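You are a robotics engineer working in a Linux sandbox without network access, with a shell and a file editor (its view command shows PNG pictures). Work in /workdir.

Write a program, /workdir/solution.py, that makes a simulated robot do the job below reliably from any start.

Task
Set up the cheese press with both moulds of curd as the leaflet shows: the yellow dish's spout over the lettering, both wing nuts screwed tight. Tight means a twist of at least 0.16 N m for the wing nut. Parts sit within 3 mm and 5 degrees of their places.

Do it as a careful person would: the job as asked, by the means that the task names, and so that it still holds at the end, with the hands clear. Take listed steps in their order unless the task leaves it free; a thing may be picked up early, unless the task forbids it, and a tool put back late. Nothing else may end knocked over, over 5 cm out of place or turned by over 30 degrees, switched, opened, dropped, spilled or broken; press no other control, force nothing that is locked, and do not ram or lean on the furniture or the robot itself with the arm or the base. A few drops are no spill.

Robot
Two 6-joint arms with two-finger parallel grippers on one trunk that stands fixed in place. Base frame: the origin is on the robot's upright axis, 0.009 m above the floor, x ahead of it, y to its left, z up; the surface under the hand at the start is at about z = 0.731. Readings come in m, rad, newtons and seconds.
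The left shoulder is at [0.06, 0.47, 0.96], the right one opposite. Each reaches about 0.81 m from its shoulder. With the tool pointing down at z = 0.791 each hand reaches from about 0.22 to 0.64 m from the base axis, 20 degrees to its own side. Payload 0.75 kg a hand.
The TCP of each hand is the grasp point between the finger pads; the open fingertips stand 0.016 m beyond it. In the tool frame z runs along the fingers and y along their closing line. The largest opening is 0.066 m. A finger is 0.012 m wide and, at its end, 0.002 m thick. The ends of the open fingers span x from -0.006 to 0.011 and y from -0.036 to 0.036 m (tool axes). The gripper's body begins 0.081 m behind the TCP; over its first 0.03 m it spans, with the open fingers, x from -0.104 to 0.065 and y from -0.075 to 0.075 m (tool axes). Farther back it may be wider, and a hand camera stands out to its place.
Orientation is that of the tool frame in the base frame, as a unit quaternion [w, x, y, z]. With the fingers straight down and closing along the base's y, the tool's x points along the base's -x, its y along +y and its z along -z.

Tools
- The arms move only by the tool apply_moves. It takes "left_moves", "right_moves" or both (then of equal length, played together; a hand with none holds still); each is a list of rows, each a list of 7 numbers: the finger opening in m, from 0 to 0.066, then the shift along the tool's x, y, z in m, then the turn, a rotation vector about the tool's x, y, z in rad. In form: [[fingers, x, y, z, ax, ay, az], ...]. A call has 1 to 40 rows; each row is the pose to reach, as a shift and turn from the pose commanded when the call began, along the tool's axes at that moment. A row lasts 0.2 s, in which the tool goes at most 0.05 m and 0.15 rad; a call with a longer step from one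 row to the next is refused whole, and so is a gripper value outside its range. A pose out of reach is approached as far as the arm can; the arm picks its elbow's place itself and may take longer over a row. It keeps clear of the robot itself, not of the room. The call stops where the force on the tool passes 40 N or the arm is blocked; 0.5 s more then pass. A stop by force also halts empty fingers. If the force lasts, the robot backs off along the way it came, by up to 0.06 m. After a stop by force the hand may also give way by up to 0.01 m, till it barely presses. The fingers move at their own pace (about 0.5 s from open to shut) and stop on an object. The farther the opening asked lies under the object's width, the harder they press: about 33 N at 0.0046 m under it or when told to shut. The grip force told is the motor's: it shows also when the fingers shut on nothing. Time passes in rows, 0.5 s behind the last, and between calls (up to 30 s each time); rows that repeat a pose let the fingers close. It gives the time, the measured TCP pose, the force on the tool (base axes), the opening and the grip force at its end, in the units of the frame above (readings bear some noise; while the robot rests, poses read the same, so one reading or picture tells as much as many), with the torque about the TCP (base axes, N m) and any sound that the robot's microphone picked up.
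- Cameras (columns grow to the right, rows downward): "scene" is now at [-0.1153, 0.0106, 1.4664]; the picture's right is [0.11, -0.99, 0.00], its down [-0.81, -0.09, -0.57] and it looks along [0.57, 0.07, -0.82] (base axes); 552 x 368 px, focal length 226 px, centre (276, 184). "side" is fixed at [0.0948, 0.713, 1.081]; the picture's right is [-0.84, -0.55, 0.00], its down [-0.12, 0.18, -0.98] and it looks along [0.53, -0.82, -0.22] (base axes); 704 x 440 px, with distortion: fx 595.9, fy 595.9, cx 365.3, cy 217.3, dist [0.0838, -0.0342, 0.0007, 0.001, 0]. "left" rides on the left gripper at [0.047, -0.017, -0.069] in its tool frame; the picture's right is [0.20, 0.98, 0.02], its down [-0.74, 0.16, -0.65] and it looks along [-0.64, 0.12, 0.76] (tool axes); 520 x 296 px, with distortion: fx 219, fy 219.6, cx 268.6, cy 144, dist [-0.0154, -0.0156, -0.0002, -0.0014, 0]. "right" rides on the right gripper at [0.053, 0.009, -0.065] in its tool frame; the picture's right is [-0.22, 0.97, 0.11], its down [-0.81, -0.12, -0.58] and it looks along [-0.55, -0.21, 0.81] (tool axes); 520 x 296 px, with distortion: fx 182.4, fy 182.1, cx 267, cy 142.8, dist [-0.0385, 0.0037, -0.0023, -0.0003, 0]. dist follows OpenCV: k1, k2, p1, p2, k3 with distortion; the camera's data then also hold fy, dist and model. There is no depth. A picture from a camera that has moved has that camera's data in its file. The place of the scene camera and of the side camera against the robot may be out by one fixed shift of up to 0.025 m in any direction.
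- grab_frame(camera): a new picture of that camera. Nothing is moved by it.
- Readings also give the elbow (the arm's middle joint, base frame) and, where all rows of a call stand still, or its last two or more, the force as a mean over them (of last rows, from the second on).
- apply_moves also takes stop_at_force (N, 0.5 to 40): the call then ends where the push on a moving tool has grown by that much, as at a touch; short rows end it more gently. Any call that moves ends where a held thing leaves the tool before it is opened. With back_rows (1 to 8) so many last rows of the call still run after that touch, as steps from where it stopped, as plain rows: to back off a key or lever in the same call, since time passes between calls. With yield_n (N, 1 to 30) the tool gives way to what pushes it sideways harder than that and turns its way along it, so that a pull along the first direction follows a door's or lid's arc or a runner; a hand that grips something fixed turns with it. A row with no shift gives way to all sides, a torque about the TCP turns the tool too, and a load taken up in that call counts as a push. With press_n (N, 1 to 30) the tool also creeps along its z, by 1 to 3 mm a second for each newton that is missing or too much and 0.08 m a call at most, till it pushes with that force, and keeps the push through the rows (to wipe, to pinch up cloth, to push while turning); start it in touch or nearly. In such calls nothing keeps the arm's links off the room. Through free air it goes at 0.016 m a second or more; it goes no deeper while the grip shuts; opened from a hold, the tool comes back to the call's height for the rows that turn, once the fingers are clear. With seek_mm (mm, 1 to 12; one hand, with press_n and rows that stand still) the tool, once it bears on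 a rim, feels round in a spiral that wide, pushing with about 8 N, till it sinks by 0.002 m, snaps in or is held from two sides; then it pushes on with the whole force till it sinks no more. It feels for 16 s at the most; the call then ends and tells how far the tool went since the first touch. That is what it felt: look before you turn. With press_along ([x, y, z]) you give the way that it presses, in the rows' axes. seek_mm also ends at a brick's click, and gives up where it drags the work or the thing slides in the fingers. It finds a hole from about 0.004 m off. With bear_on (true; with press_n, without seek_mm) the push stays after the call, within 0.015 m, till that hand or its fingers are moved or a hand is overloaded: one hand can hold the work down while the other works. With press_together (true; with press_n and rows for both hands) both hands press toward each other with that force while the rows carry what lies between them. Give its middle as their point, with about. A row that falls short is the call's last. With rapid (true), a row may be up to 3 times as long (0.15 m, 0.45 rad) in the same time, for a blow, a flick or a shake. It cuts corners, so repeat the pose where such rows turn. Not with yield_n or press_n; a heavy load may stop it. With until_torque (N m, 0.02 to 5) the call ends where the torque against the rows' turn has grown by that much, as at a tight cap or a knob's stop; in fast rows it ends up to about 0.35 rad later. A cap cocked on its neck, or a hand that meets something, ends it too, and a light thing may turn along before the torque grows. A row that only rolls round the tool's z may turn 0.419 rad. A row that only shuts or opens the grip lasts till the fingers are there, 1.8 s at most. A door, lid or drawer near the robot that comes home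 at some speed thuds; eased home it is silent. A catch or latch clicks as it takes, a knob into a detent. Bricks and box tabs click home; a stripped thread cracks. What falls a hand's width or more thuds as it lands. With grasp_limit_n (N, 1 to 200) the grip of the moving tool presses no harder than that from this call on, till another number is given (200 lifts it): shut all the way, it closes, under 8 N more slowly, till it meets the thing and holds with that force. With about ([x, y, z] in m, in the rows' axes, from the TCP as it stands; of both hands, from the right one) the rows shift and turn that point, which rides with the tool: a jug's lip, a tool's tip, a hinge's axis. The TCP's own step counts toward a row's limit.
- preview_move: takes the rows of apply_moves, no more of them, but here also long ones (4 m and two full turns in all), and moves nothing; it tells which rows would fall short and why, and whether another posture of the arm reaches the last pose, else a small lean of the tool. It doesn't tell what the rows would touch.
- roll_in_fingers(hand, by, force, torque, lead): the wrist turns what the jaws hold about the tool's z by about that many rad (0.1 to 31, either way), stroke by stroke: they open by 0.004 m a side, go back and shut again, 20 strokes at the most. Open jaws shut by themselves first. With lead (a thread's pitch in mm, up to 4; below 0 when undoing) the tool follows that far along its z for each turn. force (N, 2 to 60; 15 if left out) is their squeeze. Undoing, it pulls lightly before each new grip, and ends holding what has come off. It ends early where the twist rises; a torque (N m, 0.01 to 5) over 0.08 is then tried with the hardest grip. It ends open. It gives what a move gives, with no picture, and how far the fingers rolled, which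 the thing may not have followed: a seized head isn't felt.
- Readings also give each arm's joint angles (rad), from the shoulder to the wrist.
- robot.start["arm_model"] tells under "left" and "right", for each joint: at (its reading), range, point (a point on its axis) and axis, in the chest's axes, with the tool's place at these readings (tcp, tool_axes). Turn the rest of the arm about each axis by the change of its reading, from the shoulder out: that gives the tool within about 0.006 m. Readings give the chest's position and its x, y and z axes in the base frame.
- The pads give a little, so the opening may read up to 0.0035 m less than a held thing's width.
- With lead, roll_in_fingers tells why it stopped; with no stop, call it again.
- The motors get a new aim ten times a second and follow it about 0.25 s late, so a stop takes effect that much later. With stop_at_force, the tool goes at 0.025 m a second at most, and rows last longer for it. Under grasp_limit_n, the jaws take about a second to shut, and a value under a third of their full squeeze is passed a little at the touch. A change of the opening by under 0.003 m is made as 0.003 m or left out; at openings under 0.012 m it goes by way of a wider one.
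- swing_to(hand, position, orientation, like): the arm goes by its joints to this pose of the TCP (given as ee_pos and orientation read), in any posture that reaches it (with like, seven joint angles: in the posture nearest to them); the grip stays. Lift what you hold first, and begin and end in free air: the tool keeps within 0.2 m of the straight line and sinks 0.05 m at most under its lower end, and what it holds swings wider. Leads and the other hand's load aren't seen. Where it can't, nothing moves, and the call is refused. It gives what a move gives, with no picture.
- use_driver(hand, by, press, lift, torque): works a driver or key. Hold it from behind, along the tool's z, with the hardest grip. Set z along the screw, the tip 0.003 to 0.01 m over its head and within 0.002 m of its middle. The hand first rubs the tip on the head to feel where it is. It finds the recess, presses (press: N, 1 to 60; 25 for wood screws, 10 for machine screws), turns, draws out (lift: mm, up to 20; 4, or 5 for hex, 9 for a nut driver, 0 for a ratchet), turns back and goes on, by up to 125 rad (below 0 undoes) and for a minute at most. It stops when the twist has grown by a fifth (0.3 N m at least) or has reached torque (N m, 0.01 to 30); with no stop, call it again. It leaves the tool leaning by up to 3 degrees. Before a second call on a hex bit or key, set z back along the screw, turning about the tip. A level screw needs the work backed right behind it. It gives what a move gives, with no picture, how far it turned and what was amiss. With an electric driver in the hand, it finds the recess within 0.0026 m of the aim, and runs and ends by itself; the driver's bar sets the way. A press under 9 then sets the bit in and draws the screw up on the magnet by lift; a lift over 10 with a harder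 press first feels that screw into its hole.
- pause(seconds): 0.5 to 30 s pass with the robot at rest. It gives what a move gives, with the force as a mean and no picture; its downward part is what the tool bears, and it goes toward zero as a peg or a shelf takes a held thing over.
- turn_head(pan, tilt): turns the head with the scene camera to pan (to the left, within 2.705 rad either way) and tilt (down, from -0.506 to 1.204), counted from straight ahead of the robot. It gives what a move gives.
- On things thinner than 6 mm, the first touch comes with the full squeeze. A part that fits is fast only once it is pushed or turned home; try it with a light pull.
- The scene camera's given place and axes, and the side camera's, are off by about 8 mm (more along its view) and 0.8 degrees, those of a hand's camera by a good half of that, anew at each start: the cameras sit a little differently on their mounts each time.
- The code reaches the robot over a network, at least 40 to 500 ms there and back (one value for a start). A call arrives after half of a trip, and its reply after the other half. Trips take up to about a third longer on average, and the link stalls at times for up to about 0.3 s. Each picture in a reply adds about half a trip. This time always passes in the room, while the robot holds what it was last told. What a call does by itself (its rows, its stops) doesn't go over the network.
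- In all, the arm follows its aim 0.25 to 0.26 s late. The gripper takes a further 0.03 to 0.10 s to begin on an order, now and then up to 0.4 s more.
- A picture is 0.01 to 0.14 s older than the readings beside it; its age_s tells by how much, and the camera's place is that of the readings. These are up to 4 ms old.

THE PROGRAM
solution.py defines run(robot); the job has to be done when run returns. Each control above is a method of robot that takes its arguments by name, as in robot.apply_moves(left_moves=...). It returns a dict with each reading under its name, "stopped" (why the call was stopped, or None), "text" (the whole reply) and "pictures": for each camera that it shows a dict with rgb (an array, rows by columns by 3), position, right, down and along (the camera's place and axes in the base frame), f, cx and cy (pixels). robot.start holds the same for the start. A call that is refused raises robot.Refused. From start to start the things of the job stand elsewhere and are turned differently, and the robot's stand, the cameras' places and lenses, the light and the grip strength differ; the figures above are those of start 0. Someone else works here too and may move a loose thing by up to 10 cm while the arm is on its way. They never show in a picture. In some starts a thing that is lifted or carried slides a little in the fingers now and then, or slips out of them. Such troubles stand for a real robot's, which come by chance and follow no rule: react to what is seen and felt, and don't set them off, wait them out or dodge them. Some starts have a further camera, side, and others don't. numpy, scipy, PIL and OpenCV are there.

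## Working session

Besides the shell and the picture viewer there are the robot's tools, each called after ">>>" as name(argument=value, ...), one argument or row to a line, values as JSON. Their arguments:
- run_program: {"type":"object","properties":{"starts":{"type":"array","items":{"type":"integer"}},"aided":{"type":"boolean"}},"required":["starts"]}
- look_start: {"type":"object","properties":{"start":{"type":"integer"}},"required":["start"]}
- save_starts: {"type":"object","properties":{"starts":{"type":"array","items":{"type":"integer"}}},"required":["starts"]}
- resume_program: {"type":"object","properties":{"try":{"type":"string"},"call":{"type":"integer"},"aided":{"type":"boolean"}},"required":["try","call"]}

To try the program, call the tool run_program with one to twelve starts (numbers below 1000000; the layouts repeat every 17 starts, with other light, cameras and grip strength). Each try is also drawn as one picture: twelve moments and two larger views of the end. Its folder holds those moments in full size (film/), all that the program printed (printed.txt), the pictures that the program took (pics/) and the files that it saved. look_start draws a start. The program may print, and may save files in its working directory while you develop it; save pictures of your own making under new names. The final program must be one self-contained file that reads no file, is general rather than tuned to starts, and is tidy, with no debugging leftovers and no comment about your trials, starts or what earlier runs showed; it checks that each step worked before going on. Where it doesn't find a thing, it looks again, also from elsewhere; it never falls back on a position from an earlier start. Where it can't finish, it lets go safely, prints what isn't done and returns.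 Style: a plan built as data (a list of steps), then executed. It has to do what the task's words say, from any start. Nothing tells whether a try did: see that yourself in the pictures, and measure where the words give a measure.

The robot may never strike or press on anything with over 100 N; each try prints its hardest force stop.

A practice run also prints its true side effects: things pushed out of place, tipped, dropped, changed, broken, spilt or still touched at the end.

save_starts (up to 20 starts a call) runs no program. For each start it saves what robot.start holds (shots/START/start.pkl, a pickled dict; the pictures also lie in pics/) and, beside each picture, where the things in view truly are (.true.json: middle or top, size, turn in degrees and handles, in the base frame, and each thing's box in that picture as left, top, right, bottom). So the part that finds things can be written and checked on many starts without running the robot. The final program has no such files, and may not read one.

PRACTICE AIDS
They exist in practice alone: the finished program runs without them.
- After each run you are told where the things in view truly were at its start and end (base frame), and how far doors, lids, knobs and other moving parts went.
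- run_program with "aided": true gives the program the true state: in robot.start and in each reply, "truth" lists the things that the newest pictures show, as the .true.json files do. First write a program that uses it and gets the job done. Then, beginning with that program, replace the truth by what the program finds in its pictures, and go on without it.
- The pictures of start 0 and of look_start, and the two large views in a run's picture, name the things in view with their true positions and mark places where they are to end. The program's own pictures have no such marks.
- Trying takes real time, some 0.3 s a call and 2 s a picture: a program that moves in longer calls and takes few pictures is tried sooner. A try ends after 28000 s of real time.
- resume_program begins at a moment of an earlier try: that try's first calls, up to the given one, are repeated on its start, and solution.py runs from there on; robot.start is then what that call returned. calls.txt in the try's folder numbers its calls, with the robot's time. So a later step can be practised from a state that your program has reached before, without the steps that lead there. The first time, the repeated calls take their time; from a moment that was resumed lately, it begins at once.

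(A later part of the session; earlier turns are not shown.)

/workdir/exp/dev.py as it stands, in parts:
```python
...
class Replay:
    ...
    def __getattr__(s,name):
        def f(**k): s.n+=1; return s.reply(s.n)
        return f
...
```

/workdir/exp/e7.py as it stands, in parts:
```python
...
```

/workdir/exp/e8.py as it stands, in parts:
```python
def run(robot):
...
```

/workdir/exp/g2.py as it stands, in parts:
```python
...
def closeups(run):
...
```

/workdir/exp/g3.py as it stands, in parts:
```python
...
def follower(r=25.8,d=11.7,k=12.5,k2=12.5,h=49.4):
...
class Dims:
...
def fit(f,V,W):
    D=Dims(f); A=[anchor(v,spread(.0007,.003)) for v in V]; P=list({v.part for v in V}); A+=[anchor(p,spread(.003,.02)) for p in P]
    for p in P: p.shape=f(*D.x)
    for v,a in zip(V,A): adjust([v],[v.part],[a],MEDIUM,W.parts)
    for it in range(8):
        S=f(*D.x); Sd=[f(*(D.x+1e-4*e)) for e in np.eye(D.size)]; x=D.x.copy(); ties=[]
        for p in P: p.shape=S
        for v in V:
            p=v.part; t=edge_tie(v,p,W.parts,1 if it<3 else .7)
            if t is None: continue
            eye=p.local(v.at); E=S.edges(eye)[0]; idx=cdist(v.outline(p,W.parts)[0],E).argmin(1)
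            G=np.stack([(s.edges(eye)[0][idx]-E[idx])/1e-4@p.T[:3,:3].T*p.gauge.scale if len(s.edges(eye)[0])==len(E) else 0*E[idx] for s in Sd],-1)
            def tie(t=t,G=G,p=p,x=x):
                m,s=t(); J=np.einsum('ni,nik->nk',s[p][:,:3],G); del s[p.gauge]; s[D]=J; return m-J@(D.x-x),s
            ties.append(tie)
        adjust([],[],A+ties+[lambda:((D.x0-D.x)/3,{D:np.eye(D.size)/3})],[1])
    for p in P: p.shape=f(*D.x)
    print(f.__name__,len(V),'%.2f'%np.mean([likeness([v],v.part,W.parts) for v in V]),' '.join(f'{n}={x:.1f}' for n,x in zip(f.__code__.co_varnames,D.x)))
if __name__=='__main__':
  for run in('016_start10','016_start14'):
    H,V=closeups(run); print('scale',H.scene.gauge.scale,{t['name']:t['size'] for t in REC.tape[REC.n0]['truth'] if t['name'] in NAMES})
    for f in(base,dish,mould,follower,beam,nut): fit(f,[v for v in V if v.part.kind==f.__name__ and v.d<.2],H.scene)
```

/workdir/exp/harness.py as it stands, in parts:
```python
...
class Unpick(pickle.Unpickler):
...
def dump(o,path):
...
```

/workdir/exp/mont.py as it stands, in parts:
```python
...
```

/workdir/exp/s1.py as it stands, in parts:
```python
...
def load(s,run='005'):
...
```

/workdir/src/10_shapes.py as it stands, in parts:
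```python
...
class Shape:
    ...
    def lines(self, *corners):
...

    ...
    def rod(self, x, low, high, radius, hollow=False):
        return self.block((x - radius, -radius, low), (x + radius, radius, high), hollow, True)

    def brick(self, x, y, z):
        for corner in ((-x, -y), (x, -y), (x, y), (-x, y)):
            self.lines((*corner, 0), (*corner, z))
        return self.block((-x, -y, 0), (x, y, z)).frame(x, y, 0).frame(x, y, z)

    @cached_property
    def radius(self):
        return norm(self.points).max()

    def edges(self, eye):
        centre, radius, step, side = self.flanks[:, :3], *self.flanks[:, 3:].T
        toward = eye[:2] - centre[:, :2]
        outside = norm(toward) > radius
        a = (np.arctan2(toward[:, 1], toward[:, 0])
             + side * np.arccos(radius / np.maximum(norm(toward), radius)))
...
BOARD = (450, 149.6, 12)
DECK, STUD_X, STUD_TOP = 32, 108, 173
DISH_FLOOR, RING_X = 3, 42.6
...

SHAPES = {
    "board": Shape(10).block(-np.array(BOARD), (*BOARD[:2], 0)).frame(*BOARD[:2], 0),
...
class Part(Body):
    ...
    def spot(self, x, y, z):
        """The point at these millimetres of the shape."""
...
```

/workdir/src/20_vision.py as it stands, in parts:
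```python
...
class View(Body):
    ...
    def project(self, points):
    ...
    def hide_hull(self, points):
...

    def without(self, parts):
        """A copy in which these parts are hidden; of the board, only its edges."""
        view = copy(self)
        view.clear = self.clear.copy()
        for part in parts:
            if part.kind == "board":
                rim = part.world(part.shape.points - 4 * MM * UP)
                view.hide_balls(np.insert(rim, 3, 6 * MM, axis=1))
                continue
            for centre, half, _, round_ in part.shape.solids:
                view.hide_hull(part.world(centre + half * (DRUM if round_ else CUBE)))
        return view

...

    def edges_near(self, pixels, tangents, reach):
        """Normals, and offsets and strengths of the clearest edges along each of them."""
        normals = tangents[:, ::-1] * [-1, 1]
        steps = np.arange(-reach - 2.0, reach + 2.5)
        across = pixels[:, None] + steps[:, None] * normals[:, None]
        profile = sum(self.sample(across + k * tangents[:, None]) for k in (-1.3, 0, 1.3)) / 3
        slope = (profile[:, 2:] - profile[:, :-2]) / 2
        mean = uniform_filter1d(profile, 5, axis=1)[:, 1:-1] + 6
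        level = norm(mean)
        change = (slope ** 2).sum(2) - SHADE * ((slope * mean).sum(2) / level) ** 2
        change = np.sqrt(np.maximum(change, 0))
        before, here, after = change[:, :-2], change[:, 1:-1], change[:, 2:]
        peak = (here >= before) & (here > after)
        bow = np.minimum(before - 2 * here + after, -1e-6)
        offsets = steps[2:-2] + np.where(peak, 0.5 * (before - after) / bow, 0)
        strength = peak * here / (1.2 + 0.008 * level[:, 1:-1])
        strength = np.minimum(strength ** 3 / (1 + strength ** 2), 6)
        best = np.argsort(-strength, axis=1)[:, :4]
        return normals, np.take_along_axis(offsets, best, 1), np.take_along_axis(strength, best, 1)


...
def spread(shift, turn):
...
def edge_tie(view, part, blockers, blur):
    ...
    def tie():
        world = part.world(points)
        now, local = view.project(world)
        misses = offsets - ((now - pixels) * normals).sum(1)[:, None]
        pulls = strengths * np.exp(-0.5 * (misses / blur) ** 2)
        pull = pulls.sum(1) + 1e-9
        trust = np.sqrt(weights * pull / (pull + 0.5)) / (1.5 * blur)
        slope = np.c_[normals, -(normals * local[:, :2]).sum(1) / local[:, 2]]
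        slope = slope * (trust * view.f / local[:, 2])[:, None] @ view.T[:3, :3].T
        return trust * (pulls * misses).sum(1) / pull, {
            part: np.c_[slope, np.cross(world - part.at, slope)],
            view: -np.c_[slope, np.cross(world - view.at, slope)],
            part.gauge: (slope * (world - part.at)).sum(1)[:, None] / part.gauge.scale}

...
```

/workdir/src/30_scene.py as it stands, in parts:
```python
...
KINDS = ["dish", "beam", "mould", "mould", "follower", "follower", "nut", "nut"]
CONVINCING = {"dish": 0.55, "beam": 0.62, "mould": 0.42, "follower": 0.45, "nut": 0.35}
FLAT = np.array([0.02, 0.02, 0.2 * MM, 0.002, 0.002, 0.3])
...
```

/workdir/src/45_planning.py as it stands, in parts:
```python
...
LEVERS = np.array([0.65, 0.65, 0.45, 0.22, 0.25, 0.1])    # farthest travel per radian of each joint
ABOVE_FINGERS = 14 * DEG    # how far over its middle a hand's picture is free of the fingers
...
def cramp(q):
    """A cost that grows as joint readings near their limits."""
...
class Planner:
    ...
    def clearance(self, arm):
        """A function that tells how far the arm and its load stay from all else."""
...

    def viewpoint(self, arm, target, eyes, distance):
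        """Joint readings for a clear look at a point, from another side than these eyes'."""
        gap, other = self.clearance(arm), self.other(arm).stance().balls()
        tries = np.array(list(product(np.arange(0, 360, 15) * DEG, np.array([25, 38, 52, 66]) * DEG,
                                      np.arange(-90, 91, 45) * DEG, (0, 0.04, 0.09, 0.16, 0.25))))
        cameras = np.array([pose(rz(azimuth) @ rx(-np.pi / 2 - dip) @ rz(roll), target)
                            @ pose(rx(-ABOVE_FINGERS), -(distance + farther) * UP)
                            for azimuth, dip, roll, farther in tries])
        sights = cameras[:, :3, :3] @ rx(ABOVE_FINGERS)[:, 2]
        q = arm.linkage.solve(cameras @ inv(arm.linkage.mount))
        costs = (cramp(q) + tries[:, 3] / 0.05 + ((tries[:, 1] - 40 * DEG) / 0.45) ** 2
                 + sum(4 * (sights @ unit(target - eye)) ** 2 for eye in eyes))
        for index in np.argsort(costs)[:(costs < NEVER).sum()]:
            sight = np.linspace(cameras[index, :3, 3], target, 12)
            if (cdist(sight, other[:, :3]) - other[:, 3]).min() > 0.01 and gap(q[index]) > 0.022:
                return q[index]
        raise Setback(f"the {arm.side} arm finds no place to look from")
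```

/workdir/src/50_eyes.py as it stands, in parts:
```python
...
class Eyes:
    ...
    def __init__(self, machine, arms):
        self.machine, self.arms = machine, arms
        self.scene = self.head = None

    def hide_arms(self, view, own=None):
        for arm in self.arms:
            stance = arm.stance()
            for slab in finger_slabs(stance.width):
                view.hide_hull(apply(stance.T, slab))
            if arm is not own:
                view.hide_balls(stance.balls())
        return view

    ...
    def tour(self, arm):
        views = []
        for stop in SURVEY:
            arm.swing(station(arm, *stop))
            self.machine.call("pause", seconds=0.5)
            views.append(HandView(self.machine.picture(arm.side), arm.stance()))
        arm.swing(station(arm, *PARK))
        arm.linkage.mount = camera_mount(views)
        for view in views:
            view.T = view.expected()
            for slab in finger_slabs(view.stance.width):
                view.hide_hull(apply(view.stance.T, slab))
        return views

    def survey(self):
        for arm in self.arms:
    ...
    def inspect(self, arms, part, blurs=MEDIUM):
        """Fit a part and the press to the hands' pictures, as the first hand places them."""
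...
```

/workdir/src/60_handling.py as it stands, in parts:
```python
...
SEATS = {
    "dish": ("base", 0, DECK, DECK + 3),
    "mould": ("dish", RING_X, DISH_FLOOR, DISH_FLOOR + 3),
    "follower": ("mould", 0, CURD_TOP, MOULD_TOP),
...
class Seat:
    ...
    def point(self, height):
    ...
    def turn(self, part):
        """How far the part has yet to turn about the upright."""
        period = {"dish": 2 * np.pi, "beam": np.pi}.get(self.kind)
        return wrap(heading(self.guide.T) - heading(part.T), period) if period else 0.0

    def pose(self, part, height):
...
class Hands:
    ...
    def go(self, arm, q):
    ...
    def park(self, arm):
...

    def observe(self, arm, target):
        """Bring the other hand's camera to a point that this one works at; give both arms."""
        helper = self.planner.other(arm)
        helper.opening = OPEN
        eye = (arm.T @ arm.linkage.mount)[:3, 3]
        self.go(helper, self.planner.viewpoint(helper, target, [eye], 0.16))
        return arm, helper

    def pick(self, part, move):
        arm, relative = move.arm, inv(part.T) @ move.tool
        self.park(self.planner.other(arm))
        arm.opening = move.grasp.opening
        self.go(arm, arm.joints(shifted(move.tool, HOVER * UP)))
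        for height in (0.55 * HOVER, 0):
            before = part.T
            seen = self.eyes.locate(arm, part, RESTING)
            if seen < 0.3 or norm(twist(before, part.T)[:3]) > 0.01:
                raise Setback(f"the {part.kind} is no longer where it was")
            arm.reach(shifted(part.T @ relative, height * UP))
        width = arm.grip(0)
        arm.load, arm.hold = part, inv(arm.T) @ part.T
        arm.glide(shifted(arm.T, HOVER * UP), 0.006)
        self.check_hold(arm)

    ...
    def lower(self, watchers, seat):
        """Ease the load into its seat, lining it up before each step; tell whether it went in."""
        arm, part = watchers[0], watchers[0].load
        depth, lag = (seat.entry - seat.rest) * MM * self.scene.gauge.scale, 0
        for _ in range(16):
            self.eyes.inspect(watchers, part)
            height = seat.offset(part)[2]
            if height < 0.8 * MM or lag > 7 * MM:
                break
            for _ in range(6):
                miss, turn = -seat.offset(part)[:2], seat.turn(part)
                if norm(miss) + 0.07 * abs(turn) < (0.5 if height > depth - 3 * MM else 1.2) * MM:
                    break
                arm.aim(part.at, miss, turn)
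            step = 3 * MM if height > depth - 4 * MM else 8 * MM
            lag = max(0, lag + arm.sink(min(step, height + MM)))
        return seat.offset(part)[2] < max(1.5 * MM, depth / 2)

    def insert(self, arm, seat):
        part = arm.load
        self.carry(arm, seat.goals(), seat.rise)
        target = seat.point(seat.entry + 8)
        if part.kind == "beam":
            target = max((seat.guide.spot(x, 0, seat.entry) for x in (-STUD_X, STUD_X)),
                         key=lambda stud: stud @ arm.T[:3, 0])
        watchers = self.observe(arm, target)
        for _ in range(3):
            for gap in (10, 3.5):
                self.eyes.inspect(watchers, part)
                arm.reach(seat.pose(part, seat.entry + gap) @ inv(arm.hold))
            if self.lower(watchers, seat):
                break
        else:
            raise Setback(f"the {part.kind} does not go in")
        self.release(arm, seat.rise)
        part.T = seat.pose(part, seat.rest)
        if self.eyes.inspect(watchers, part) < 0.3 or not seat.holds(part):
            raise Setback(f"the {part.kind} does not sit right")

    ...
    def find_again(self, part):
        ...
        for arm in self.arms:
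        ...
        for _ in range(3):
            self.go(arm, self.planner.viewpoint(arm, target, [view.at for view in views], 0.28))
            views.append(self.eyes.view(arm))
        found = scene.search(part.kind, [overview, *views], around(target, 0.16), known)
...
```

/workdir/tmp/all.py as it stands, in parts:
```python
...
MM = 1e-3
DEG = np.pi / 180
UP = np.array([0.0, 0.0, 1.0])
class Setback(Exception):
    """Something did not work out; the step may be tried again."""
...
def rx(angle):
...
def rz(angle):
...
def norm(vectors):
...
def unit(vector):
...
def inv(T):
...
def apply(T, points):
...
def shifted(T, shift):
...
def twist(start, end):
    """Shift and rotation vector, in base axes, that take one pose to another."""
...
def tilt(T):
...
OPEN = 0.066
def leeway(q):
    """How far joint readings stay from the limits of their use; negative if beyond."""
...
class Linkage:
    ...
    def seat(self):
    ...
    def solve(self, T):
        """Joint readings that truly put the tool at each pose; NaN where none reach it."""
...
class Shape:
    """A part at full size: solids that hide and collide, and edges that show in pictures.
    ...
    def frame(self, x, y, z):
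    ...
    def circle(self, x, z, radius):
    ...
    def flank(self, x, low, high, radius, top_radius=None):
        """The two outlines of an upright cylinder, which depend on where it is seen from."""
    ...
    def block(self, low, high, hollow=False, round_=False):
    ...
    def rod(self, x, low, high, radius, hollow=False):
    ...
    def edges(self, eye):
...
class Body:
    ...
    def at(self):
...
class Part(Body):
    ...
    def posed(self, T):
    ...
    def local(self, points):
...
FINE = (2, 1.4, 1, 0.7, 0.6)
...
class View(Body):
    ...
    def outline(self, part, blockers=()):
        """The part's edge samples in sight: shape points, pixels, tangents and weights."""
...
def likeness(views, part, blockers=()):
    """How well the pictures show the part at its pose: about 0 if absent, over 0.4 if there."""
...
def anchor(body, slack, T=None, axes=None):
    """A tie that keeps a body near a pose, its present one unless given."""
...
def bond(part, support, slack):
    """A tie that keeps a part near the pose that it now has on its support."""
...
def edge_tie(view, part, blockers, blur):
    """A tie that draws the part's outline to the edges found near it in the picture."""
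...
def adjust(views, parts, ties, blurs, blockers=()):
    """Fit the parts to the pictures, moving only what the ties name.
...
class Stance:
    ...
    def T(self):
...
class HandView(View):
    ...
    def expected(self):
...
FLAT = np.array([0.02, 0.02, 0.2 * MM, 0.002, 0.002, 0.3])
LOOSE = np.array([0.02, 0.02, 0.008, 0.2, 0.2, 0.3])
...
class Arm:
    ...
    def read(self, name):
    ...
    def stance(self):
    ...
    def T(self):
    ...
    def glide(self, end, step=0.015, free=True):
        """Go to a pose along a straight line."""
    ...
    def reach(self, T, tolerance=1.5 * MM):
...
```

```bash
cd /workdir/exp && sed -i "s/for t in REC.tape\[REC.n0\]/for t in H.eyes.machine.robot.start/" g3.py && python g3.py
```

```text
scale 0.9673533383358561 {'whey dish': [0.165, 0.111, 0.023], 'filled curd mould': [0.058, 0.058, 0.068], 'wooden follower': [0.05, 0.05, 0.049], 'press beam': [0.248, 0.031, 0.019], 'wing nut': [0.05, 0.02, 0.023], 'cheese press base': [0.252, 0.126, 0.169], 'press parts board': [0.874, 0.291, 0.019]}
base 20 0.76 a=127.0 b=62.8 h=30.9 ix=86.0 iy=43.5 ox=87.8 oy=45.0 rh=34.6 sx=106.3 sr=3.7 top=168.0 tr=2.9 hr=6.9 hh=37.3
dish 2 0.84 a=85.0 b=42.1 h=23.9 ia=81.3 ib=39.0 rx=42.8 ri=30.6 ro=32.6 rz=4.4 fl=4.4 sw=10.9 sy=71.9 s1=16.3 s2=16.6 s0=6.0
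mould 6 0.77 r=28.6 r0=27.8 h=69.8 ro=29.1 ri=29.2 c=49.1 cr=25.4
follower 6 0.74 r=25.9 d=11.1 k=13.0 k2=12.2 h=48.4
beam 2 0.87 a=127.8 b=15.8 h=20.2 x=108.1 r=5.0
nut 5 0.66 r0=9.4 r1=8.8 h=10.8 ri=3.7 t=0.0 x0=12.6 x1=25.3 z1=11.0 x2=26.5 x3=23.8 z3=24.8 x4=16.7 z5=13.1
scale 0.9895152429100096 {'whey dish': [0.169, 0.114, 0.024], 'filled curd mould': [0.059, 0.059, 0.07], 'wooden follower': [0.051, 0.051, 0.05], 'press beam': [0.254, 0.032, 0.02], 'wing nut': [0.052, 0.021, 0.024], 'cheese press base': [0.258, 0.129, 0.173], 'press parts board': [0.894, 0.298, 0.02]}
base 19 0.73 a=129.4 b=64.3 h=31.5 ix=88.2 iy=43.5 ox=88.2 oy=46.2 rh=34.2 sx=108.4 sr=3.8 top=170.6 tr=3.2 hr=7.2 hh=37.1
dish 6 0.78 a=84.5 b=42.2 h=21.6 ia=80.9 ib=38.4 rx=42.5 ri=31.7 ro=32.2 rz=3.9 fl=3.0 sw=11.2 sy=70.9 s1=14.7 s2=15.1 s0=5.0
mould 6 0.79 r=28.9 r0=28.4 h=70.1 ro=29.9 ri=29.3 c=48.9 cr=26.9
follower 6 0.74 r=25.7 d=10.9 k=12.6 k2=12.2 h=48.0
beam 2 0.89 a=127.9 b=15.4 h=18.3 x=108.3 r=4.4
nut 5 0.70 r0=9.6 r1=8.8 h=10.3 ri=3.5 t=1.8 x0=10.5 x1=24.6 z1=12.0 x2=25.2 x3=24.5 z3=23.1 x4=15.9 z5=11.3
```

```bash
cd /workdir/exp && cat > g4.py <<'E'
from g2 import *
for run,true in(('016_start10',.971),('016_start14',.993)):
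    H,V=closeups(run); W=H.scene; b=W.base
    # recalibrate on the close-ups without the base
    others=[W.board]+W.parts[1:]; W.gauge.scale=true
    ties=[*map(linkage_tie,{v.stance.linkage for v in V}),*(v.tie for v in V),anchor(W.board,np.array([.1,.1,.03,1e-4,1e-4,.3]))]+[bond(p,W.board,FLAT if tilt(p.T)<.05 else LOOSE) for p in W.parts[1:]]
    adjust(V,others,ties,FINE,W.parts); b.T[2,3]=W.board.at[2]
    print(run,'view residual',np.array([twist(v.T,v.expected()) for v in V]).std(0)*1e3,'joint',[(a.linkage.errors[:6]*1e3).round() for a in H.arms])
    B=[v for v in V if v.part is b]
    def tryit(name,sh,z0):
        out=[]
        for dz in(-1,2,5):
            p=b.posed(shifted(b.T,dz*MM*UP)); p.shape=sh; adjust(B,[p],[anchor(p,np.array([.01,.01,.01,1e-4,1e-4,.01]))],(3,2,1.4,1,1,.7,.7),W.parts[1:]); out.append(f'{b.local(p.at)*1e3+(0,0,z0)} {likeness(B,p):.2f}')
        print('  ',name,*out)
    tryit('top',Shape(4).frame(129.7,64.7,32),32)
    tryit('bottom',Shape(4).block((-130,-65,0),(130,65,32)).frame(130,65,0),0)
    tryit('studtop',Shape(2).circle(-108,173,3.3).circle(108,173,3.3).flank(-108,40,170,3.9).flank(108,40,170,3.9),173)
    s=Shape(4).block((-90,-47.5,32),(90,47.5,35)).block((-86.5,-44,32),(86.5,44,35),True)
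    for z in(32,35): s.frame(86.5,44,z).frame(90,47.5,z)
    tryit('rails',s,32)
    dump((H,V),f'/workdir/tmp/close{run[-2:]}.pkl')
E
python g4.py
```

```text
016_start10 view residual [0.31 0.35 0.48 1.1  1.42 1.12] joint [array([-13.,   5.,  -4.,  47., -20.,  67.]), array([-13.,  -6.,   3.,  45., -25.,  31.])]
   top [ 0.76  1.55 33.82] 0.85 [ 0.76  1.55 33.82] 0.85 [ 0.76  1.55 33.82] 0.85
   bottom [0.24 1.63 4.32] 0.82 [0.24 1.63 4.32] 0.82 [0.24 1.63 4.32] 0.82
   studtop [  0.55   1.56 174.4 ] 0.70 [  0.55   1.56 174.4 ] 0.70 [  0.55   1.56 174.4 ] 0.70
   rails [ 0.74  1.95 35.08] 0.67 [ 0.74  1.95 35.08] 0.67 [ 0.74  1.95 35.09] 0.67
016_start14 view residual [0.49 0.41 0.34 1.26 1.3  1.21] joint [array([ -2.,   5., -10.,  -2.,   9., -36.]), array([ -1.,   4.,   2., -10.,  15., -34.])]
   top [ 0.81  0.54 33.55] 0.82 [ 0.81  0.54 33.55] 0.82 [ 0.81  0.54 33.55] 0.82
   bottom [-0.11  0.87  5.03] 0.74 [-0.11  0.87  5.03] 0.74 [-0.11  0.87  5.03] 0.74
   studtop [  0.1    0.66 173.34] 0.66 [  0.1    0.66 173.78] 0.67 [  0.09   0.65 177.45] 0.65
   rails [-0.71  0.32 35.01] 0.61 [-0.77  0.33 34.99] 0.61 [-0.76  0.33 35.  ] 0.61
```

```bash
cd /workdir/exp && cat > g5.py <<'E'
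from g3 import *
import dev
def base(a=129.7,b=64.7,z0=4.5,h=33.7,ix=86.5,iy=44,ox=90,oy=47.5,r0=34.5,rh=37.7,sx=108,sr=3.85,top=174,tr=3.2,hr=7,hh=39):
    s=Shape(6).block((-a,-b,z0),(a,b,h)).frame(a,b,z0).frame(a,b,h).block((-ox,-oy,h),(ox,oy,rh)).block((-ix,-iy,h),(ix,iy,rh),True)
    for z in(r0,rh): s.frame(ix,iy,z).frame(ox,oy,z)
    for x in(-sx,sx): s.rod(x,h,top-3,sr).flank(x,42,top-4,sr).circle(x,top,tr).circle(x,hh,hr)
    return s
def dish(a=85,b=42.5,h=23.5,ia=81.5,ib=39,rx=42.6,ri=30.6,ro=32.6,rz=5,fl=3.5,sw=11,sy=72,s1=16,s2=16,s0=6): return g3dish(a,b,h,ia,ib,rx,ri,ro,rz,fl,sw,sy,s1,s2,s0)
from g3 import dish as g3dish
def mould(r=28.8,r0=28.3,h=70,ro=29.6,c=49,cr=26.5):
    return Shape(5).rod(0,0,h,28).rod(0,c,h,27,True).circle(0,0,r0).flank(0,0,h-3,r).circle(0,c,cr).circle(0,h,ro)
F=[base,dish,mould,follower,beam,nut]
for run in('10','14'):
    dev.REC=None; H,V=Unpick(open(f'/workdir/tmp/close{run}.pkl','rb')).load(); W=H.scene; V=[v for v in V if v.d<.23]
    D={f.__name__:Dims(f) for f in F}
    A=[*map(linkage_tie,{v.stance.linkage for v in V}),*(v.tie for v in V),anchor(W.board,np.array([.1,.1,.03,1e-4,1e-4,.3]))]+[bond(p,W.board,FLAT*(1,1,.1,.1,.1,1) if tilt(p.T)<.05 else LOOSE) for p in W.parts if p.T.__setitem__((2,3),W.board.at[2] if tilt(p.T)<.05 else p.at[2]) is None]
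    for it in range(6):
        ties=[]
        for p in W.parts: p.shape=D[p.kind].f(*D[p.kind].x)
        for k,d in D.items():
            S=d.f(*d.x); Sd=[d.f(*(d.x+1e-4*e)) for e in np.eye(d.size)]; x=d.x.copy(); ties.append(lambda d=d:((d.x0-d.x)/2,{d:np.eye(d.size)/2}))
            for v,p in product(V,W.parts):
                if p.kind!=k or norm(v.at-p.at)>.3: continue
                t=edge_tie(v,p,W.parts,1.2 if it<2 else .7)
                if t is None: continue
                eye=p.local(v.at); E=S.edges(eye)[0]; idx=cdist(v.outline(p,W.parts)[0],E).argmin(1)
                G=np.stack([(s.edges(eye)[0][idx]-E[idx])/1e-4@p.T[:3,:3].T*p.gauge.scale if len(s.edges(eye)[0])==len(E) else 0*E[idx] for s in Sd],-1)*(it>0)
                def tie(t=t,G=G,p=p,x=x,d=d):
                    m,s=t(); J=np.einsum('ni,nik->nk',s[p][:,:3],G); del s[p.gauge]; s[d]=J; return m-J@(d.x-x),s
                ties.append(tie)
        adjust(V,[W.board],A+ties,[1],W.parts)
    print(run,len(V))
    for k,d in D.items(): print('  ',k,' '.join(f'{n}={x:.1f}' for n,x in zip(d.f.__code__.co_varnames,d.x)))
E
python g5.py; python g2.py 016_start14 mould 48 'v.d<.16' ; cp ../tmp/m.png ../tmp/m0.png;  python g2.py 016_start14 follower 38 'v.d<.16'; python - <<'E'
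import cv2,numpy as np
a,b=[cv2.imread(f'/workdir/tmp/{n}.png')[:380] for n in('m0','m')]; cv2.imwrite('/workdir/tmp/m.png',np.vstack([a,b]))
E
```

```text
Traceback (most recent call last):
  File "/workdir/exp/g5.py", line 14, in <module>
    dev.REC=None; H,V=Unpick(open(f'/workdir/tmp/close{run}.pkl','rb')).load(); W=H.scene; V=[v for v in V if v.d<.23]
                      ~~~~~~~~~~~~~~~~~~~~~~~~~~~~~~~~~~~~~~~~~~~~~~~~~~~~~~^^
TypeError: Replay.__getattr__.<locals>.f() takes 0 positional arguments but 1 was given
```

View /workdir/tmp/m.png

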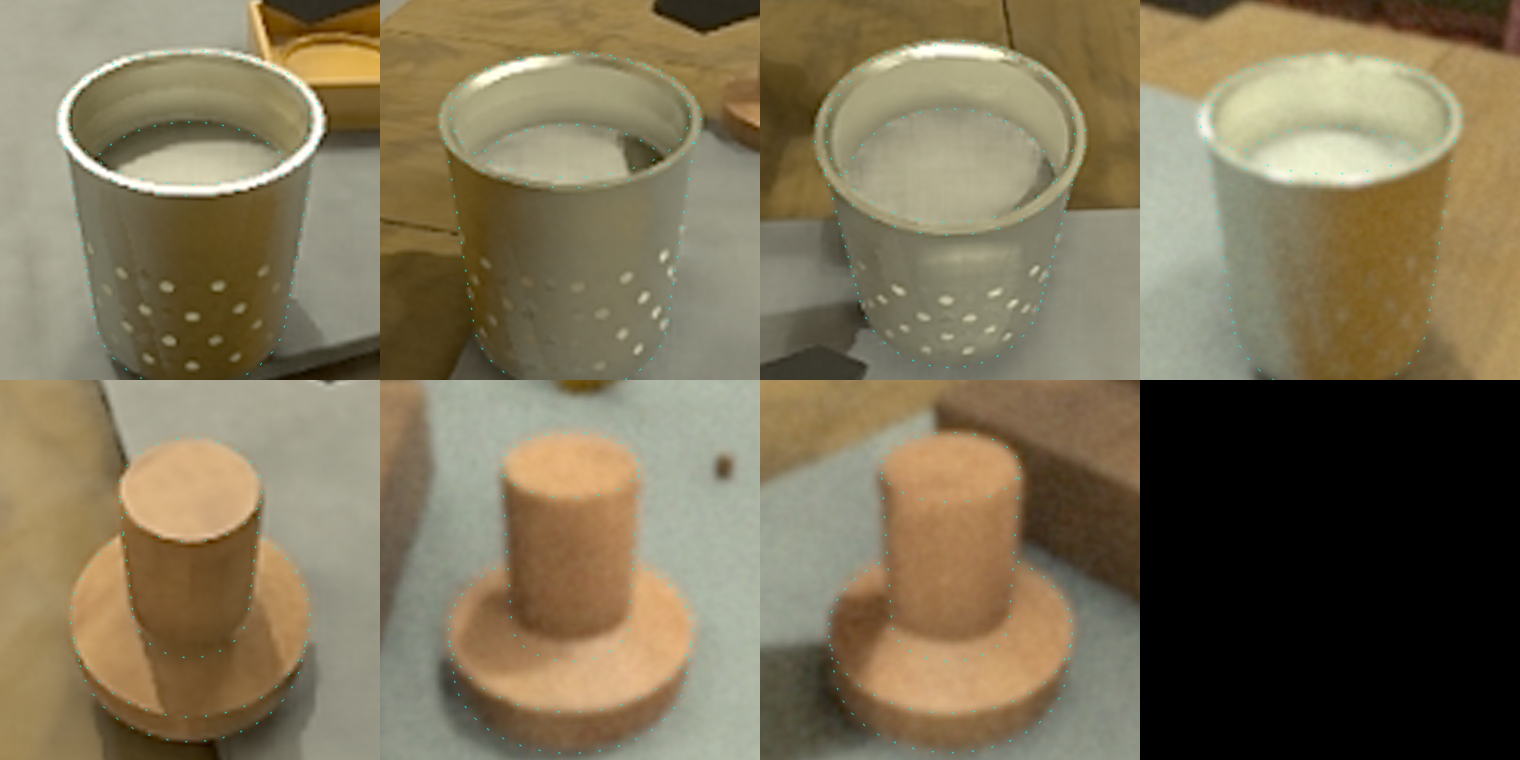

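```bash
cd /workdir/exp && sed -i 's/^        def f(\*\*k): s.n+=1; return s.reply(s.n)/        if name.startswith("__"): raise AttributeError(name)\n&/' dev.py && python - <<'E'
s=open('g5.py').read()
s=s.replace('F=[base','''def follower(r=25.8,d=11.7,k=12.5,k2=12.3,h=49.6,kz=16,z0=0.3):
    s=Shape(4).rod(0,0,d,r-.1).rod(0,d,h,12).circle(0,z0,r).circle(0,d,r).flank(0,0,d,r).circle(0,kz,k)
    return s.circle(0,h,k2).flank(0,16,h,k)
def mould(r=28.8,r0=28.3,h=69,ro=29.8,ri=27.2,hi=69,c=49,cr=26.5):
    return Shape(5).rod(0,0,68.5,28).rod(0,c,68.5,27.3,True).circle(0,0,r0).flank(0,0,h-3,r).circle(0,c,cr).circle(0,h,ro).circle(0,hi,ri)
F=[base''')
open('g5.py','w').write(s)
E
python g5.py
```

```text
10 54
   base a=129.6 b=64.3 z0=2.9 h=33.8 ix=87.4 iy=45.7 ox=89.3 oy=46.1 r0=33.6 rh=37.5 sx=108.2 sr=3.8 top=174.3 tr=2.9 hr=7.2 hh=39.3
   dish a=84.6 b=42.3 h=22.8 ia=81.2 ib=38.9 rx=42.6 ri=30.4 ro=32.5 rz=4.3 fl=4.1 sw=11.0 sy=72.1 s1=16.4 s2=16.5 s0=7.4
   mould r=29.0 r0=28.7 h=69.9 ro=30.0 ri=28.1 hi=69.9 c=49.3 cr=26.8
   follower r=25.7 d=12.9 k=13.0 k2=12.1 h=50.0 kz=18.0 z0=1.7
   beam a=127.9 b=15.8 h=19.4 x=107.9 r=5.0
   nut r0=9.9 r1=9.0 h=11.1 ri=4.0 t=1.7 x0=10.6 x1=24.8 z1=11.7 x2=25.9 x3=23.1 z3=23.7 x4=16.2 z5=12.1
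14 59
   base a=129.5 b=64.4 z0=3.3 h=33.8 ix=87.8 iy=45.4 ox=88.4 oy=46.0 r0=33.6 rh=37.7 sx=108.1 sr=3.8 top=174.0 tr=3.2 hr=7.3 hh=39.4
   dish a=84.8 b=42.4 h=22.8 ia=81.4 ib=38.8 rx=42.5 ri=31.6 ro=32.4 rz=4.8 fl=4.1 sw=11.1 sy=71.6 s1=16.2 s2=16.5 s0=6.3
   mould r=28.9 r0=28.2 h=70.0 ro=29.8 ri=27.0 hi=68.4 c=49.7 cr=26.4
   follower r=25.7 d=12.8 k=12.7 k2=12.1 h=49.9 kz=18.2 z0=2.1
   beam a=128.1 b=15.8 h=19.4 x=108.2 r=4.7
   nut r0=9.3 r1=8.7 h=10.4 ri=3.6 t=1.4 x0=10.7 x1=24.6 z1=11.1 x2=25.6 x3=24.4 z3=23.1 x4=15.9 z5=11.2
```

```bash
cd /workdir && python - <<'E'
p='/workdir/src/10_shapes.py'; s=open(p).read()
a=s.index("    def brick("); b=s.index("    @cached_property\n    def radius")
s=s[:a]+'''    def brick(self, x, y, low, high):
        for corner in ((-x, -y), (x, -y), (x, y), (-x, y)):
            self.lines((*corner, low), (*corner, high))
        return self.block((-x, -y, low), (x, y, high)).frame(x, y, low).frame(x, y, high)

'''+s[b:]
a=s.index("DECK, STUD_X"); b=s.index("SHAPES = {")
s=s[:a]+'''DECK, RAIL_TOP, STUD_X, STUD_TOP = 34, 38, 108.1, 174
DISH_FLOOR, RING_TOP, RING_X = 3, 6, 42.5
CURD_TOP, MOULD_TOP, FOLLOWER_TOP, BEAM_TOP, HUB_TOP = 49.6, 69.9, 50, 19.5, 10.8


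def base_shape():
    shape = Shape(5).brick(129.6, 64.4, 3.1, DECK - 0.2)
    for x in (-STUD_X, STUD_X):
        shape.rod(x, DECK, STUD_TOP, 3.8).flank(x, DECK + 8, STUD_TOP - 3, 3.8)
        shape.circle(x, STUD_TOP, 3.1).circle(x, DECK + 5.3, 7.2)
    return shape


def dish_shape():
    shape = Shape(5).brick(84.7, 42.4, 0, 22.8).frame(81.3, 38.9, 22.8)
    shape.block((-81.3, -38.9, DISH_FLOOR), (81.3, 38.9, 22.8), hollow=True)
    for side in (-1, 1):
        shape.circle(side * RING_X, 4.4, 31.7).lines((side * 11, -72, 16.4), (side * 11, -43, 16.4))
    return shape.block((-11, -72, 4), (11, -42.4, 16.4)).lines((-11, -72, 6.8), (11, -72, 6.8))


def mould_shape():
    shape = Shape(5).rod(0, 0, 69, 28.9).rod(0, CURD_TOP, 69, 27.4, hollow=True)
    shape.circle(0, 0, 28.6).flank(0, 0, 67, 28.95).circle(0, CURD_TOP, 26.6)
    return shape.circle(0, MOULD_TOP, 29.9).circle(0, 69.2, 27.4)


def follower_shape():
    shape = Shape(4).rod(0, 0, 12.8, 25.7).rod(0, 12.8, FOLLOWER_TOP, 12.6)
    shape.circle(0, 1.9, 25.7).circle(0, 12.8, 25.7).flank(0, 2, 12.8, 25.7).circle(0, 18.1, 12.8)
    return shape.circle(0, FOLLOWER_TOP, 12.1).flank(0, 18, FOLLOWER_TOP, 12.7)


def beam_shape():
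    shape = Shape(4).brick(128, 15.8, 0, BEAM_TOP)
    for x in (-STUD_X, STUD_X):
        shape.rod(x, 0, BEAM_TOP, 4.85, hollow=True).circle(x, BEAM_TOP, 4.85)
    return shape


def nut_shape():
    shape = Shape(2.5).rod(0, 0, 4, 9.4).rod(0, 4, HUB_TOP, 8.8).rod(0, 0, HUB_TOP, 3.8, True)
    shape.circle(0, 0, 9.8).circle(0, HUB_TOP, 8.8).circle(0, HUB_TOP, 3.8)
    wing = ((10.6, 1), (24.7, 11.4), (25.8, 18), (23.7, 23.4), (16, 23.4), (8, 11.6))
    for side in (-1, 1):
        for x, z in ((12, 9), (16.5, 13), (21, 18)):
            shape.block((side * x - 4, -1.6, z - 5), (side * x + 4, 1.6, z + 5))
        for y in (-1.6, 1.6):
            shape.lines(*[(side * x, y, z) for x, z in wing])
    return shape.flank(0, 0, HUB_TOP, 9.8, 8.8)


'''+s[b:]
open(p,'w').write(s)

p='/workdir/src/20_vision.py'; s=open(p).read()
s=s.replace('''    def edges_near(self, pixels, tangents, reach):''','''    def slopes(self, local, normals):
        """How points, given in the camera's axes, move along normals as they shift in the room."""
        slope = np.c_[normals, -(normals * local[:, :2]).sum(1) / local[:, 2]]
        return slope * self.f / local[:, 2:] @ self.T[:3, :3].T

    def information(self, part, blockers, pivot):
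        """How tightly the edges in sight fix the part's shift and its turn about a pivot."""
        points, _, tangents, weights = self.outline(part, blockers)
        world = part.world(points)
        slope = self.slopes(self.project(world)[1], tangents[:, ::-1] * [-1, 1])
        slope = np.c_[slope, np.cross(world - pivot, slope)]
        return slope.T * weights @ slope

    def edges_near(self, pixels, tangents, reach):''')
s=s.replace('''        slope = np.c_[normals, -(normals * local[:, :2]).sum(1) / local[:, 2]]
        slope = slope * (trust * view.f / local[:, 2])[:, None] @ view.T[:3, :3].T
''','''        slope = trust[:, None] * view.slopes(local, normals)
''')
s=s.replace('''    def without(self, parts):
        """A copy in which these parts are hidden; of the board, only its edges."""
        view = copy(self)
        view.clear = self.clear.copy()
''','''    def moved(self, T):
        view = copy(self)
        view.T, view.clear = T, self.clear.copy()
        return view

    def without(self, parts):
        """A copy in which these parts are hidden; of the board, only its edges."""
        view = self.moved(self.T)
''')
open(p,'w').write(s)

p='/workdir/src/45_planning.py'; s=open(p).read()
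a=s.index("    def viewpoint(")
s=s[:a]+'''    def viewpoint(self, arm, target, distances, cost):
        """Joint readings for a look at a point; cost tells how poor a pose of the camera is."""
        cameras = np.array([
            pose(rz(azimuth * DEG) @ rx(-(90 + dip) * DEG) @ rz(roll * DEG), target)
            @ pose(rx(-ABOVE_FINGERS), -distance * UP) for azimuth, dip, roll, distance
            in product(range(0, 360, 20), (22, 38, 55), (-70, -35, 0, 35, 70), distances)])
        q, gap = arm.linkage.solve(cameras @ inv(arm.linkage.mount)), self.clearance(arm)
        efforts = 0.3 * cramp(q) + 0.5 * norm((q - arm.q) * LEVERS)
        found = {}
        for index in np.argsort(efforts + 20 * norm(cameras[:, :3, 3] - target)):
            if len(found) < 90 and leeway(q[index]) > 0.1 and gap(q[index]) > 0.022:
                found[index] = efforts[index] + cost(cameras[index])
        if not found:
            raise Setback(f"the {arm.side} arm finds no place to look from")
        return q[min(found, key=found.get)]
'''
open(p,'w').write(s)

p='/workdir/src/50_eyes.py'; s=open(p).read()
s=s.replace("        self.scene = self.head = None\n","        self.scene = self.head = None\n        self.blanks = {}    # per arm a view with nothing hidden but its own fingers\n")
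s=s.replace('''                view.hide_hull(apply(view.stance.T, slab))
        return views
''','''                view.hide_hull(apply(view.stance.T, slab))
        self.blanks[arm] = views[0]
        return views
''')
s=s.replace('''    def hide_arms(self, view, own=None):
        for arm in self.arms:
''','''    def hide_arms(self, view, own=None, arms=None):
        for arm in arms or self.arms:
''')
s+='''
    def doubt(self, arm, helper, part, guide):
        """A function that tells how ill the helper's camera places a part against its guide."""
        prior = np.diag(spread(3 * MM, 0.01) ** -2)
        rim = part.world(part.shape.points[part.shape.points[:, 2] < 3 * MM]) - part.at
        weights = np.r_[1, 1, 0.3, 0, 0, (rim ** 2).sum(1).mean() * (part.kind in KEYED)]

        def information(view):
            own, other = (view.information(thing, self.scene.parts, part.at) + prior
                          for thing in (part, guide))
            return own @ np.linalg.solve(own + other, other)

        def cost(camera):
            view = self.hide_arms(self.blanks[helper].moved(camera), arms=[arm])
            return 2 * np.log(weights @ np.diag(np.linalg.inv(known + information(view))))

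        known = information(self.view(arm))
        return cost
'''
open(p,'w').write(s)
p='/workdir/src/30_scene.py'; s=open(p).read()
s=s.replace('''CONVINCING =''','''KEYED = {"dish": 2 * np.pi, "beam": np.pi}    # the turn after which these kinds fit again
CONVINCING =''')
open(p,'w').write(s)

p='/workdir/src/60_handling.py'; s=open(p).read()
s=s.replace("DECK, DECK + 3)","DECK, RAIL_TOP)").replace("DISH_FLOOR + 3)","RING_TOP)")
s=s.replace('''        period = {"dish": 2 * np.pi, "beam": np.pi}.get(self.kind)
''','''        period = KEYED.get(self.kind)
''')
a=s.index("    def observe("); b=s.index("    def pick(")
s=s[:a]+'''    def observe(self, arm, part, seat):
        """Bring the other hand's camera to where this one works; give both arms."""
        helper, target = self.planner.other(arm), seat.point(seat.entry + 8)
        if part.kind == "beam":
            target = max((seat.guide.spot(x, 0, seat.entry) for x in (-STUD_X, STUD_X)),
                         key=lambda stud: stud @ arm.T[:3, 0])
        helper.opening = OPEN
        doubt = self.eyes.doubt(arm, helper, part, seat.guide)
        self.go(helper, self.planner.viewpoint(helper, target, (0.13, 0.17, 0.22, 0.3), doubt))
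        return arm, helper

'''+s[b:]
a=s.index("        target = seat.point(seat.entry + 8)\n        if part.kind"); b=s.index("        for _ in range(3):\n            for gap in")
s=s[:a]+'''        arm.glide(seat.pose(part, seat.entry + 14) @ inv(arm.hold), 0.008)
        watchers = self.observe(arm, part, seat)
'''+s[b:]
s=s.replace('''            for gap in (10, 3.5):
                self.eyes.inspect(watchers, part)
                arm.reach(seat.pose(part, seat.entry + gap) @ inv(arm.hold))
            if self.lower(watchers, seat):
                break
''','''            self.eyes.inspect(watchers, part)
            arm.reach(seat.pose(part, seat.entry + 4) @ inv(arm.hold))
            if self.lower(watchers, seat):
                break
            arm.glide(shifted(arm.T, 0.01 * UP), 0.004)
''')
s=s.replace('''            self.go(arm, self.planner.viewpoint(arm, target, [view.at for view in views], 0.28))
''','''            self.go(arm, self.planner.viewpoint(arm, target, (0.28, 0.34), sameness))
''')
s=s.replace('''        for arm in self.arms:
            self.park(arm)
        overview''','''
        def sameness(camera):
            return sum(3 * (unit(camera[:3, 3] - target) @ unit(view.at - target)) ** 2
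                       for view in views) + 3 * camera[2, 2]

        for arm in self.arms:
            self.park(arm)
        overview''')
open(p,'w').write(s)
E
python build.py exp/harness.py exp/e7.py && cd exp && python s8.py 014_start8
```

```text
1741 lines
014_start8 39 9 ba0.6/0 di0.3/0 be0.3/0 mo0.1/0 mo0.4/0 fo0.4/0 fo0.3/0 nu0.8/0 nu0.4/0
```

>>> run_program(
  starts=[0,9,10,13],
  aided=true,
)

```text
start 0: the program ran to its end; ended at 209 s after 157 calls; force stops 0; side effects: press tray is still touched; picture: runs/017_start0/film.png
truly, at the start (base frame, m): whey dish middle [0.437, 0.109, 0.752], turned -144.0 degrees; filled curd mould middle [0.558, -0.497, 0.776], turned -4.0 degrees; wooden follower middle [0.721, 0.275, 0.767], turned 86.0 degrees; filled curd mould middle [0.621, 0.184, 0.776], turned 15.0 degrees; wooden follower middle [0.47, -0.366, 0.767], turned -145.0 degrees; press beam middle [0.696, -0.257, 0.752], turned 104.0 degrees; wing nut middle [0.58, -0.372, 0.754], turned 117.0 degrees; wing nut middle [0.632, -0.436, 0.754], turned -148.0 degrees; cheese press base middle [0.559, -0.155, 0.827], turned -90.0 degrees; press parts board middle [0.598, -0.156, 0.741], turned -90.0 degrees
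truly, at the end (base frame, m): whey dish middle [0.543, -0.156, 0.797], turned -90.0 degrees; filled curd mould middle [0.558, -0.497, 0.776], turned -4.0 degrees; wooden follower middle [0.721, 0.275, 0.767], turned 86.0 degrees; filled curd mould middle [0.621, 0.184, 0.776], turned 15.0 degrees; wooden follower middle [0.47, -0.366, 0.767], turned -145.0 degrees; press beam middle [0.696, -0.257, 0.752], turned 104.0 degrees; wing nut middle [0.58, -0.372, 0.754], turned 117.0 degrees; wing nut middle [0.632, -0.436, 0.754], turned -148.0 degrees; cheese press base middle [0.558, -0.156, 0.827], turned -91.0 degrees; press parts board middle [0.598, -0.156, 0.741], turned -90.0 degrees; leaflet middle [0.87, -0.21, 0.864], turned -88.0 degrees
checkpoint 56
157 SETBACK the dish does not go in

start 9: the program ran to its end; ended at 266 s after 235 calls; force stops 0; side effects: press mould is still touched; picture: runs/017_start9/film.png
truly, at the start (base frame, m): whey dish middle [0.345, 0.186, 0.753], turned -127.0 degrees; filled curd mould middle [0.516, 0.172, 0.779], turned 75.0 degrees; wooden follower middle [0.416, -0.23, 0.769], turned 20.0 degrees; filled curd mould middle [0.651, 0.194, 0.779], turned 6.0 degrees; wooden follower middle [0.501, -0.429, 0.769], turned -30.0 degrees; press beam middle [0.66, -0.064, 0.754], turned 96.0 degrees; wing nut middle [0.639, -0.267, 0.756], turned -67.0 degrees; wing nut middle [0.629, -0.463, 0.756], turned 153.0 degrees; cheese press base middle [0.497, -0.062, 0.829], turned -86.0 degrees; press parts board middle [0.536, -0.059, 0.743], turned -86.0 degrees; oak tile frame middle [0.355, -0.072, 0.651], turned -86.0 degrees; tile parts board middle [0.392, -0.07, 0.641], turned -86.0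 degrees
truly, at the end (base frame, m): whey dish middle [0.482, -0.06, 0.79], turned -86.0 degrees; filled curd mould middle [0.516, 0.172, 0.779], turned 75.0 degrees; wooden follower middle [0.416, -0.23, 0.769], turned 20.0 degrees; filled curd mould middle [0.493, -0.017, 0.824], turned 58.0 degrees; wooden follower middle [0.501, -0.429, 0.769], turned -30.0 degrees; press beam middle [0.66, -0.064, 0.754], turned 96.0 degrees; wing nut middle [0.639, -0.267, 0.756], turned -67.0 degrees; wing nut middle [0.629, -0.463, 0.756], turned 153.0 degrees; cheese press base middle [0.496, -0.06, 0.829], turned -86.0 degrees; press parts board middle [0.536, -0.059, 0.743], turned -86.0 degrees; leaflet middle [0.814, -0.061, 0.866], turned -86.0 degrees
checkpoint 56
checkpoint 132
235 SETBACK the mould does not go in

start 10: the program ran to its end; ended at 191 s after 160 calls; force stops 0; side effects: press tray is still touched; picture: runs/017_start10/film.png
truly, at the start (base frame, m): whey dish middle [0.367, 0.296, 0.764], turned 174.0 degrees; filled curd mould middle [0.419, -0.165, 0.787], turned -148.0 degrees; wooden follower middle [0.596, 0.297, 0.777], turned -22.0 degrees; filled curd mould middle [0.4, -0.318, 0.783], turned 5.0 degrees; wooden follower middle [0.605, 0.425, 0.777], turned -121.0 degrees; press beam middle [0.608, 0.055, 0.763], turned 113.0 degrees; wing nut middle [0.637, -0.128, 0.764], turned -27.0 degrees; wing nut middle [0.583, -0.352, 0.764], turned -126.0 degrees; cheese press base middle [0.484, 0.029, 0.837], turned -83.0 degrees; press parts board middle [0.523, 0.033, 0.751], turned -83.0 degrees
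truly, at the end (base frame, m): whey dish middle [0.469, 0.029, 0.809], turned -83.0 degrees; filled curd mould middle [0.419, -0.165, 0.787], turned -148.0 degrees; wooden follower middle [0.597, 0.297, 0.777], turned -22.0 degrees; filled curd mould middle [0.4, -0.318, 0.783], turned 5.0 degrees; wooden follower middle [0.605, 0.425, 0.777], turned -121.0 degrees; press beam middle [0.608, 0.055, 0.763], turned 113.0 degrees; wing nut middle [0.637, -0.128, 0.764], turned -27.0 degrees; wing nut middle [0.584, -0.352, 0.764], turned -126.0 degrees; cheese press base middle [0.483, 0.03, 0.837], turned -83.0 degrees; press parts board middle [0.523, 0.033, 0.751], turned -83.0 degrees; leaflet middle [0.791, 0.029, 0.874], turned -83.0 degrees
checkpoint 56
160 SETBACK the dish does not go in

start 13: the program ran to its end; ended at 216 s after 163 calls; force stops 0; side effects: press tray is still touched; picture: runs/017_start13/film.png
truly, at the start (base frame, m): whey dish middle [0.388, 0.114, 0.764], turned -149.0 degrees; filled curd mould middle [0.441, -0.329, 0.789], turned -147.0 degrees; wooden follower middle [0.651, 0.1, 0.779], turned -21.0 degrees; filled curd mould middle [0.5, -0.495, 0.789], turned 154.0 degrees; wooden follower middle [0.555, 0.127, 0.779], turned 46.0 degrees; press beam middle [0.619, -0.122, 0.764], turned 90.0 degrees; wing nut middle [0.533, -0.321, 0.766], turned 23.0 degrees; wing nut middle [0.597, -0.509, 0.766], turned -63.0 degrees; cheese press base middle [0.507, -0.134, 0.841], turned -92.0 degrees; press parts board middle [0.547, -0.136, 0.752], turned -92.0 degrees; oak tile frame middle [0.362, -0.128, 0.661], turned -92.0 degrees; tile parts board middle [0.402, -0.129, 0.651], turned -92.0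 degrees
truly, at the end (base frame, m): whey dish middle [0.494, -0.132, 0.818], turned -93.0 degrees; filled curd mould middle [0.441, -0.329, 0.789], turned -147.0 degrees; wooden follower middle [0.651, 0.1, 0.779], turned -21.0 degrees; filled curd mould middle [0.5, -0.495, 0.789], turned 154.0 degrees; wooden follower middle [0.555, 0.127, 0.779], turned 46.0 degrees; press beam middle [0.619, -0.122, 0.764], turned 90.0 degrees; wing nut middle [0.533, -0.321, 0.766], turned 23.0 degrees; wing nut middle [0.597, -0.509, 0.766], turned -63.0 degrees; cheese press base middle [0.507, -0.134, 0.841], turned -93.0 degrees; press parts board middle [0.547, -0.136, 0.752], turned -92.0 degrees; leaflet middle [0.811, -0.137, 0.875], turned -92.0 degrees
checkpoint 56
163 SETBACK the dish does not go in
```

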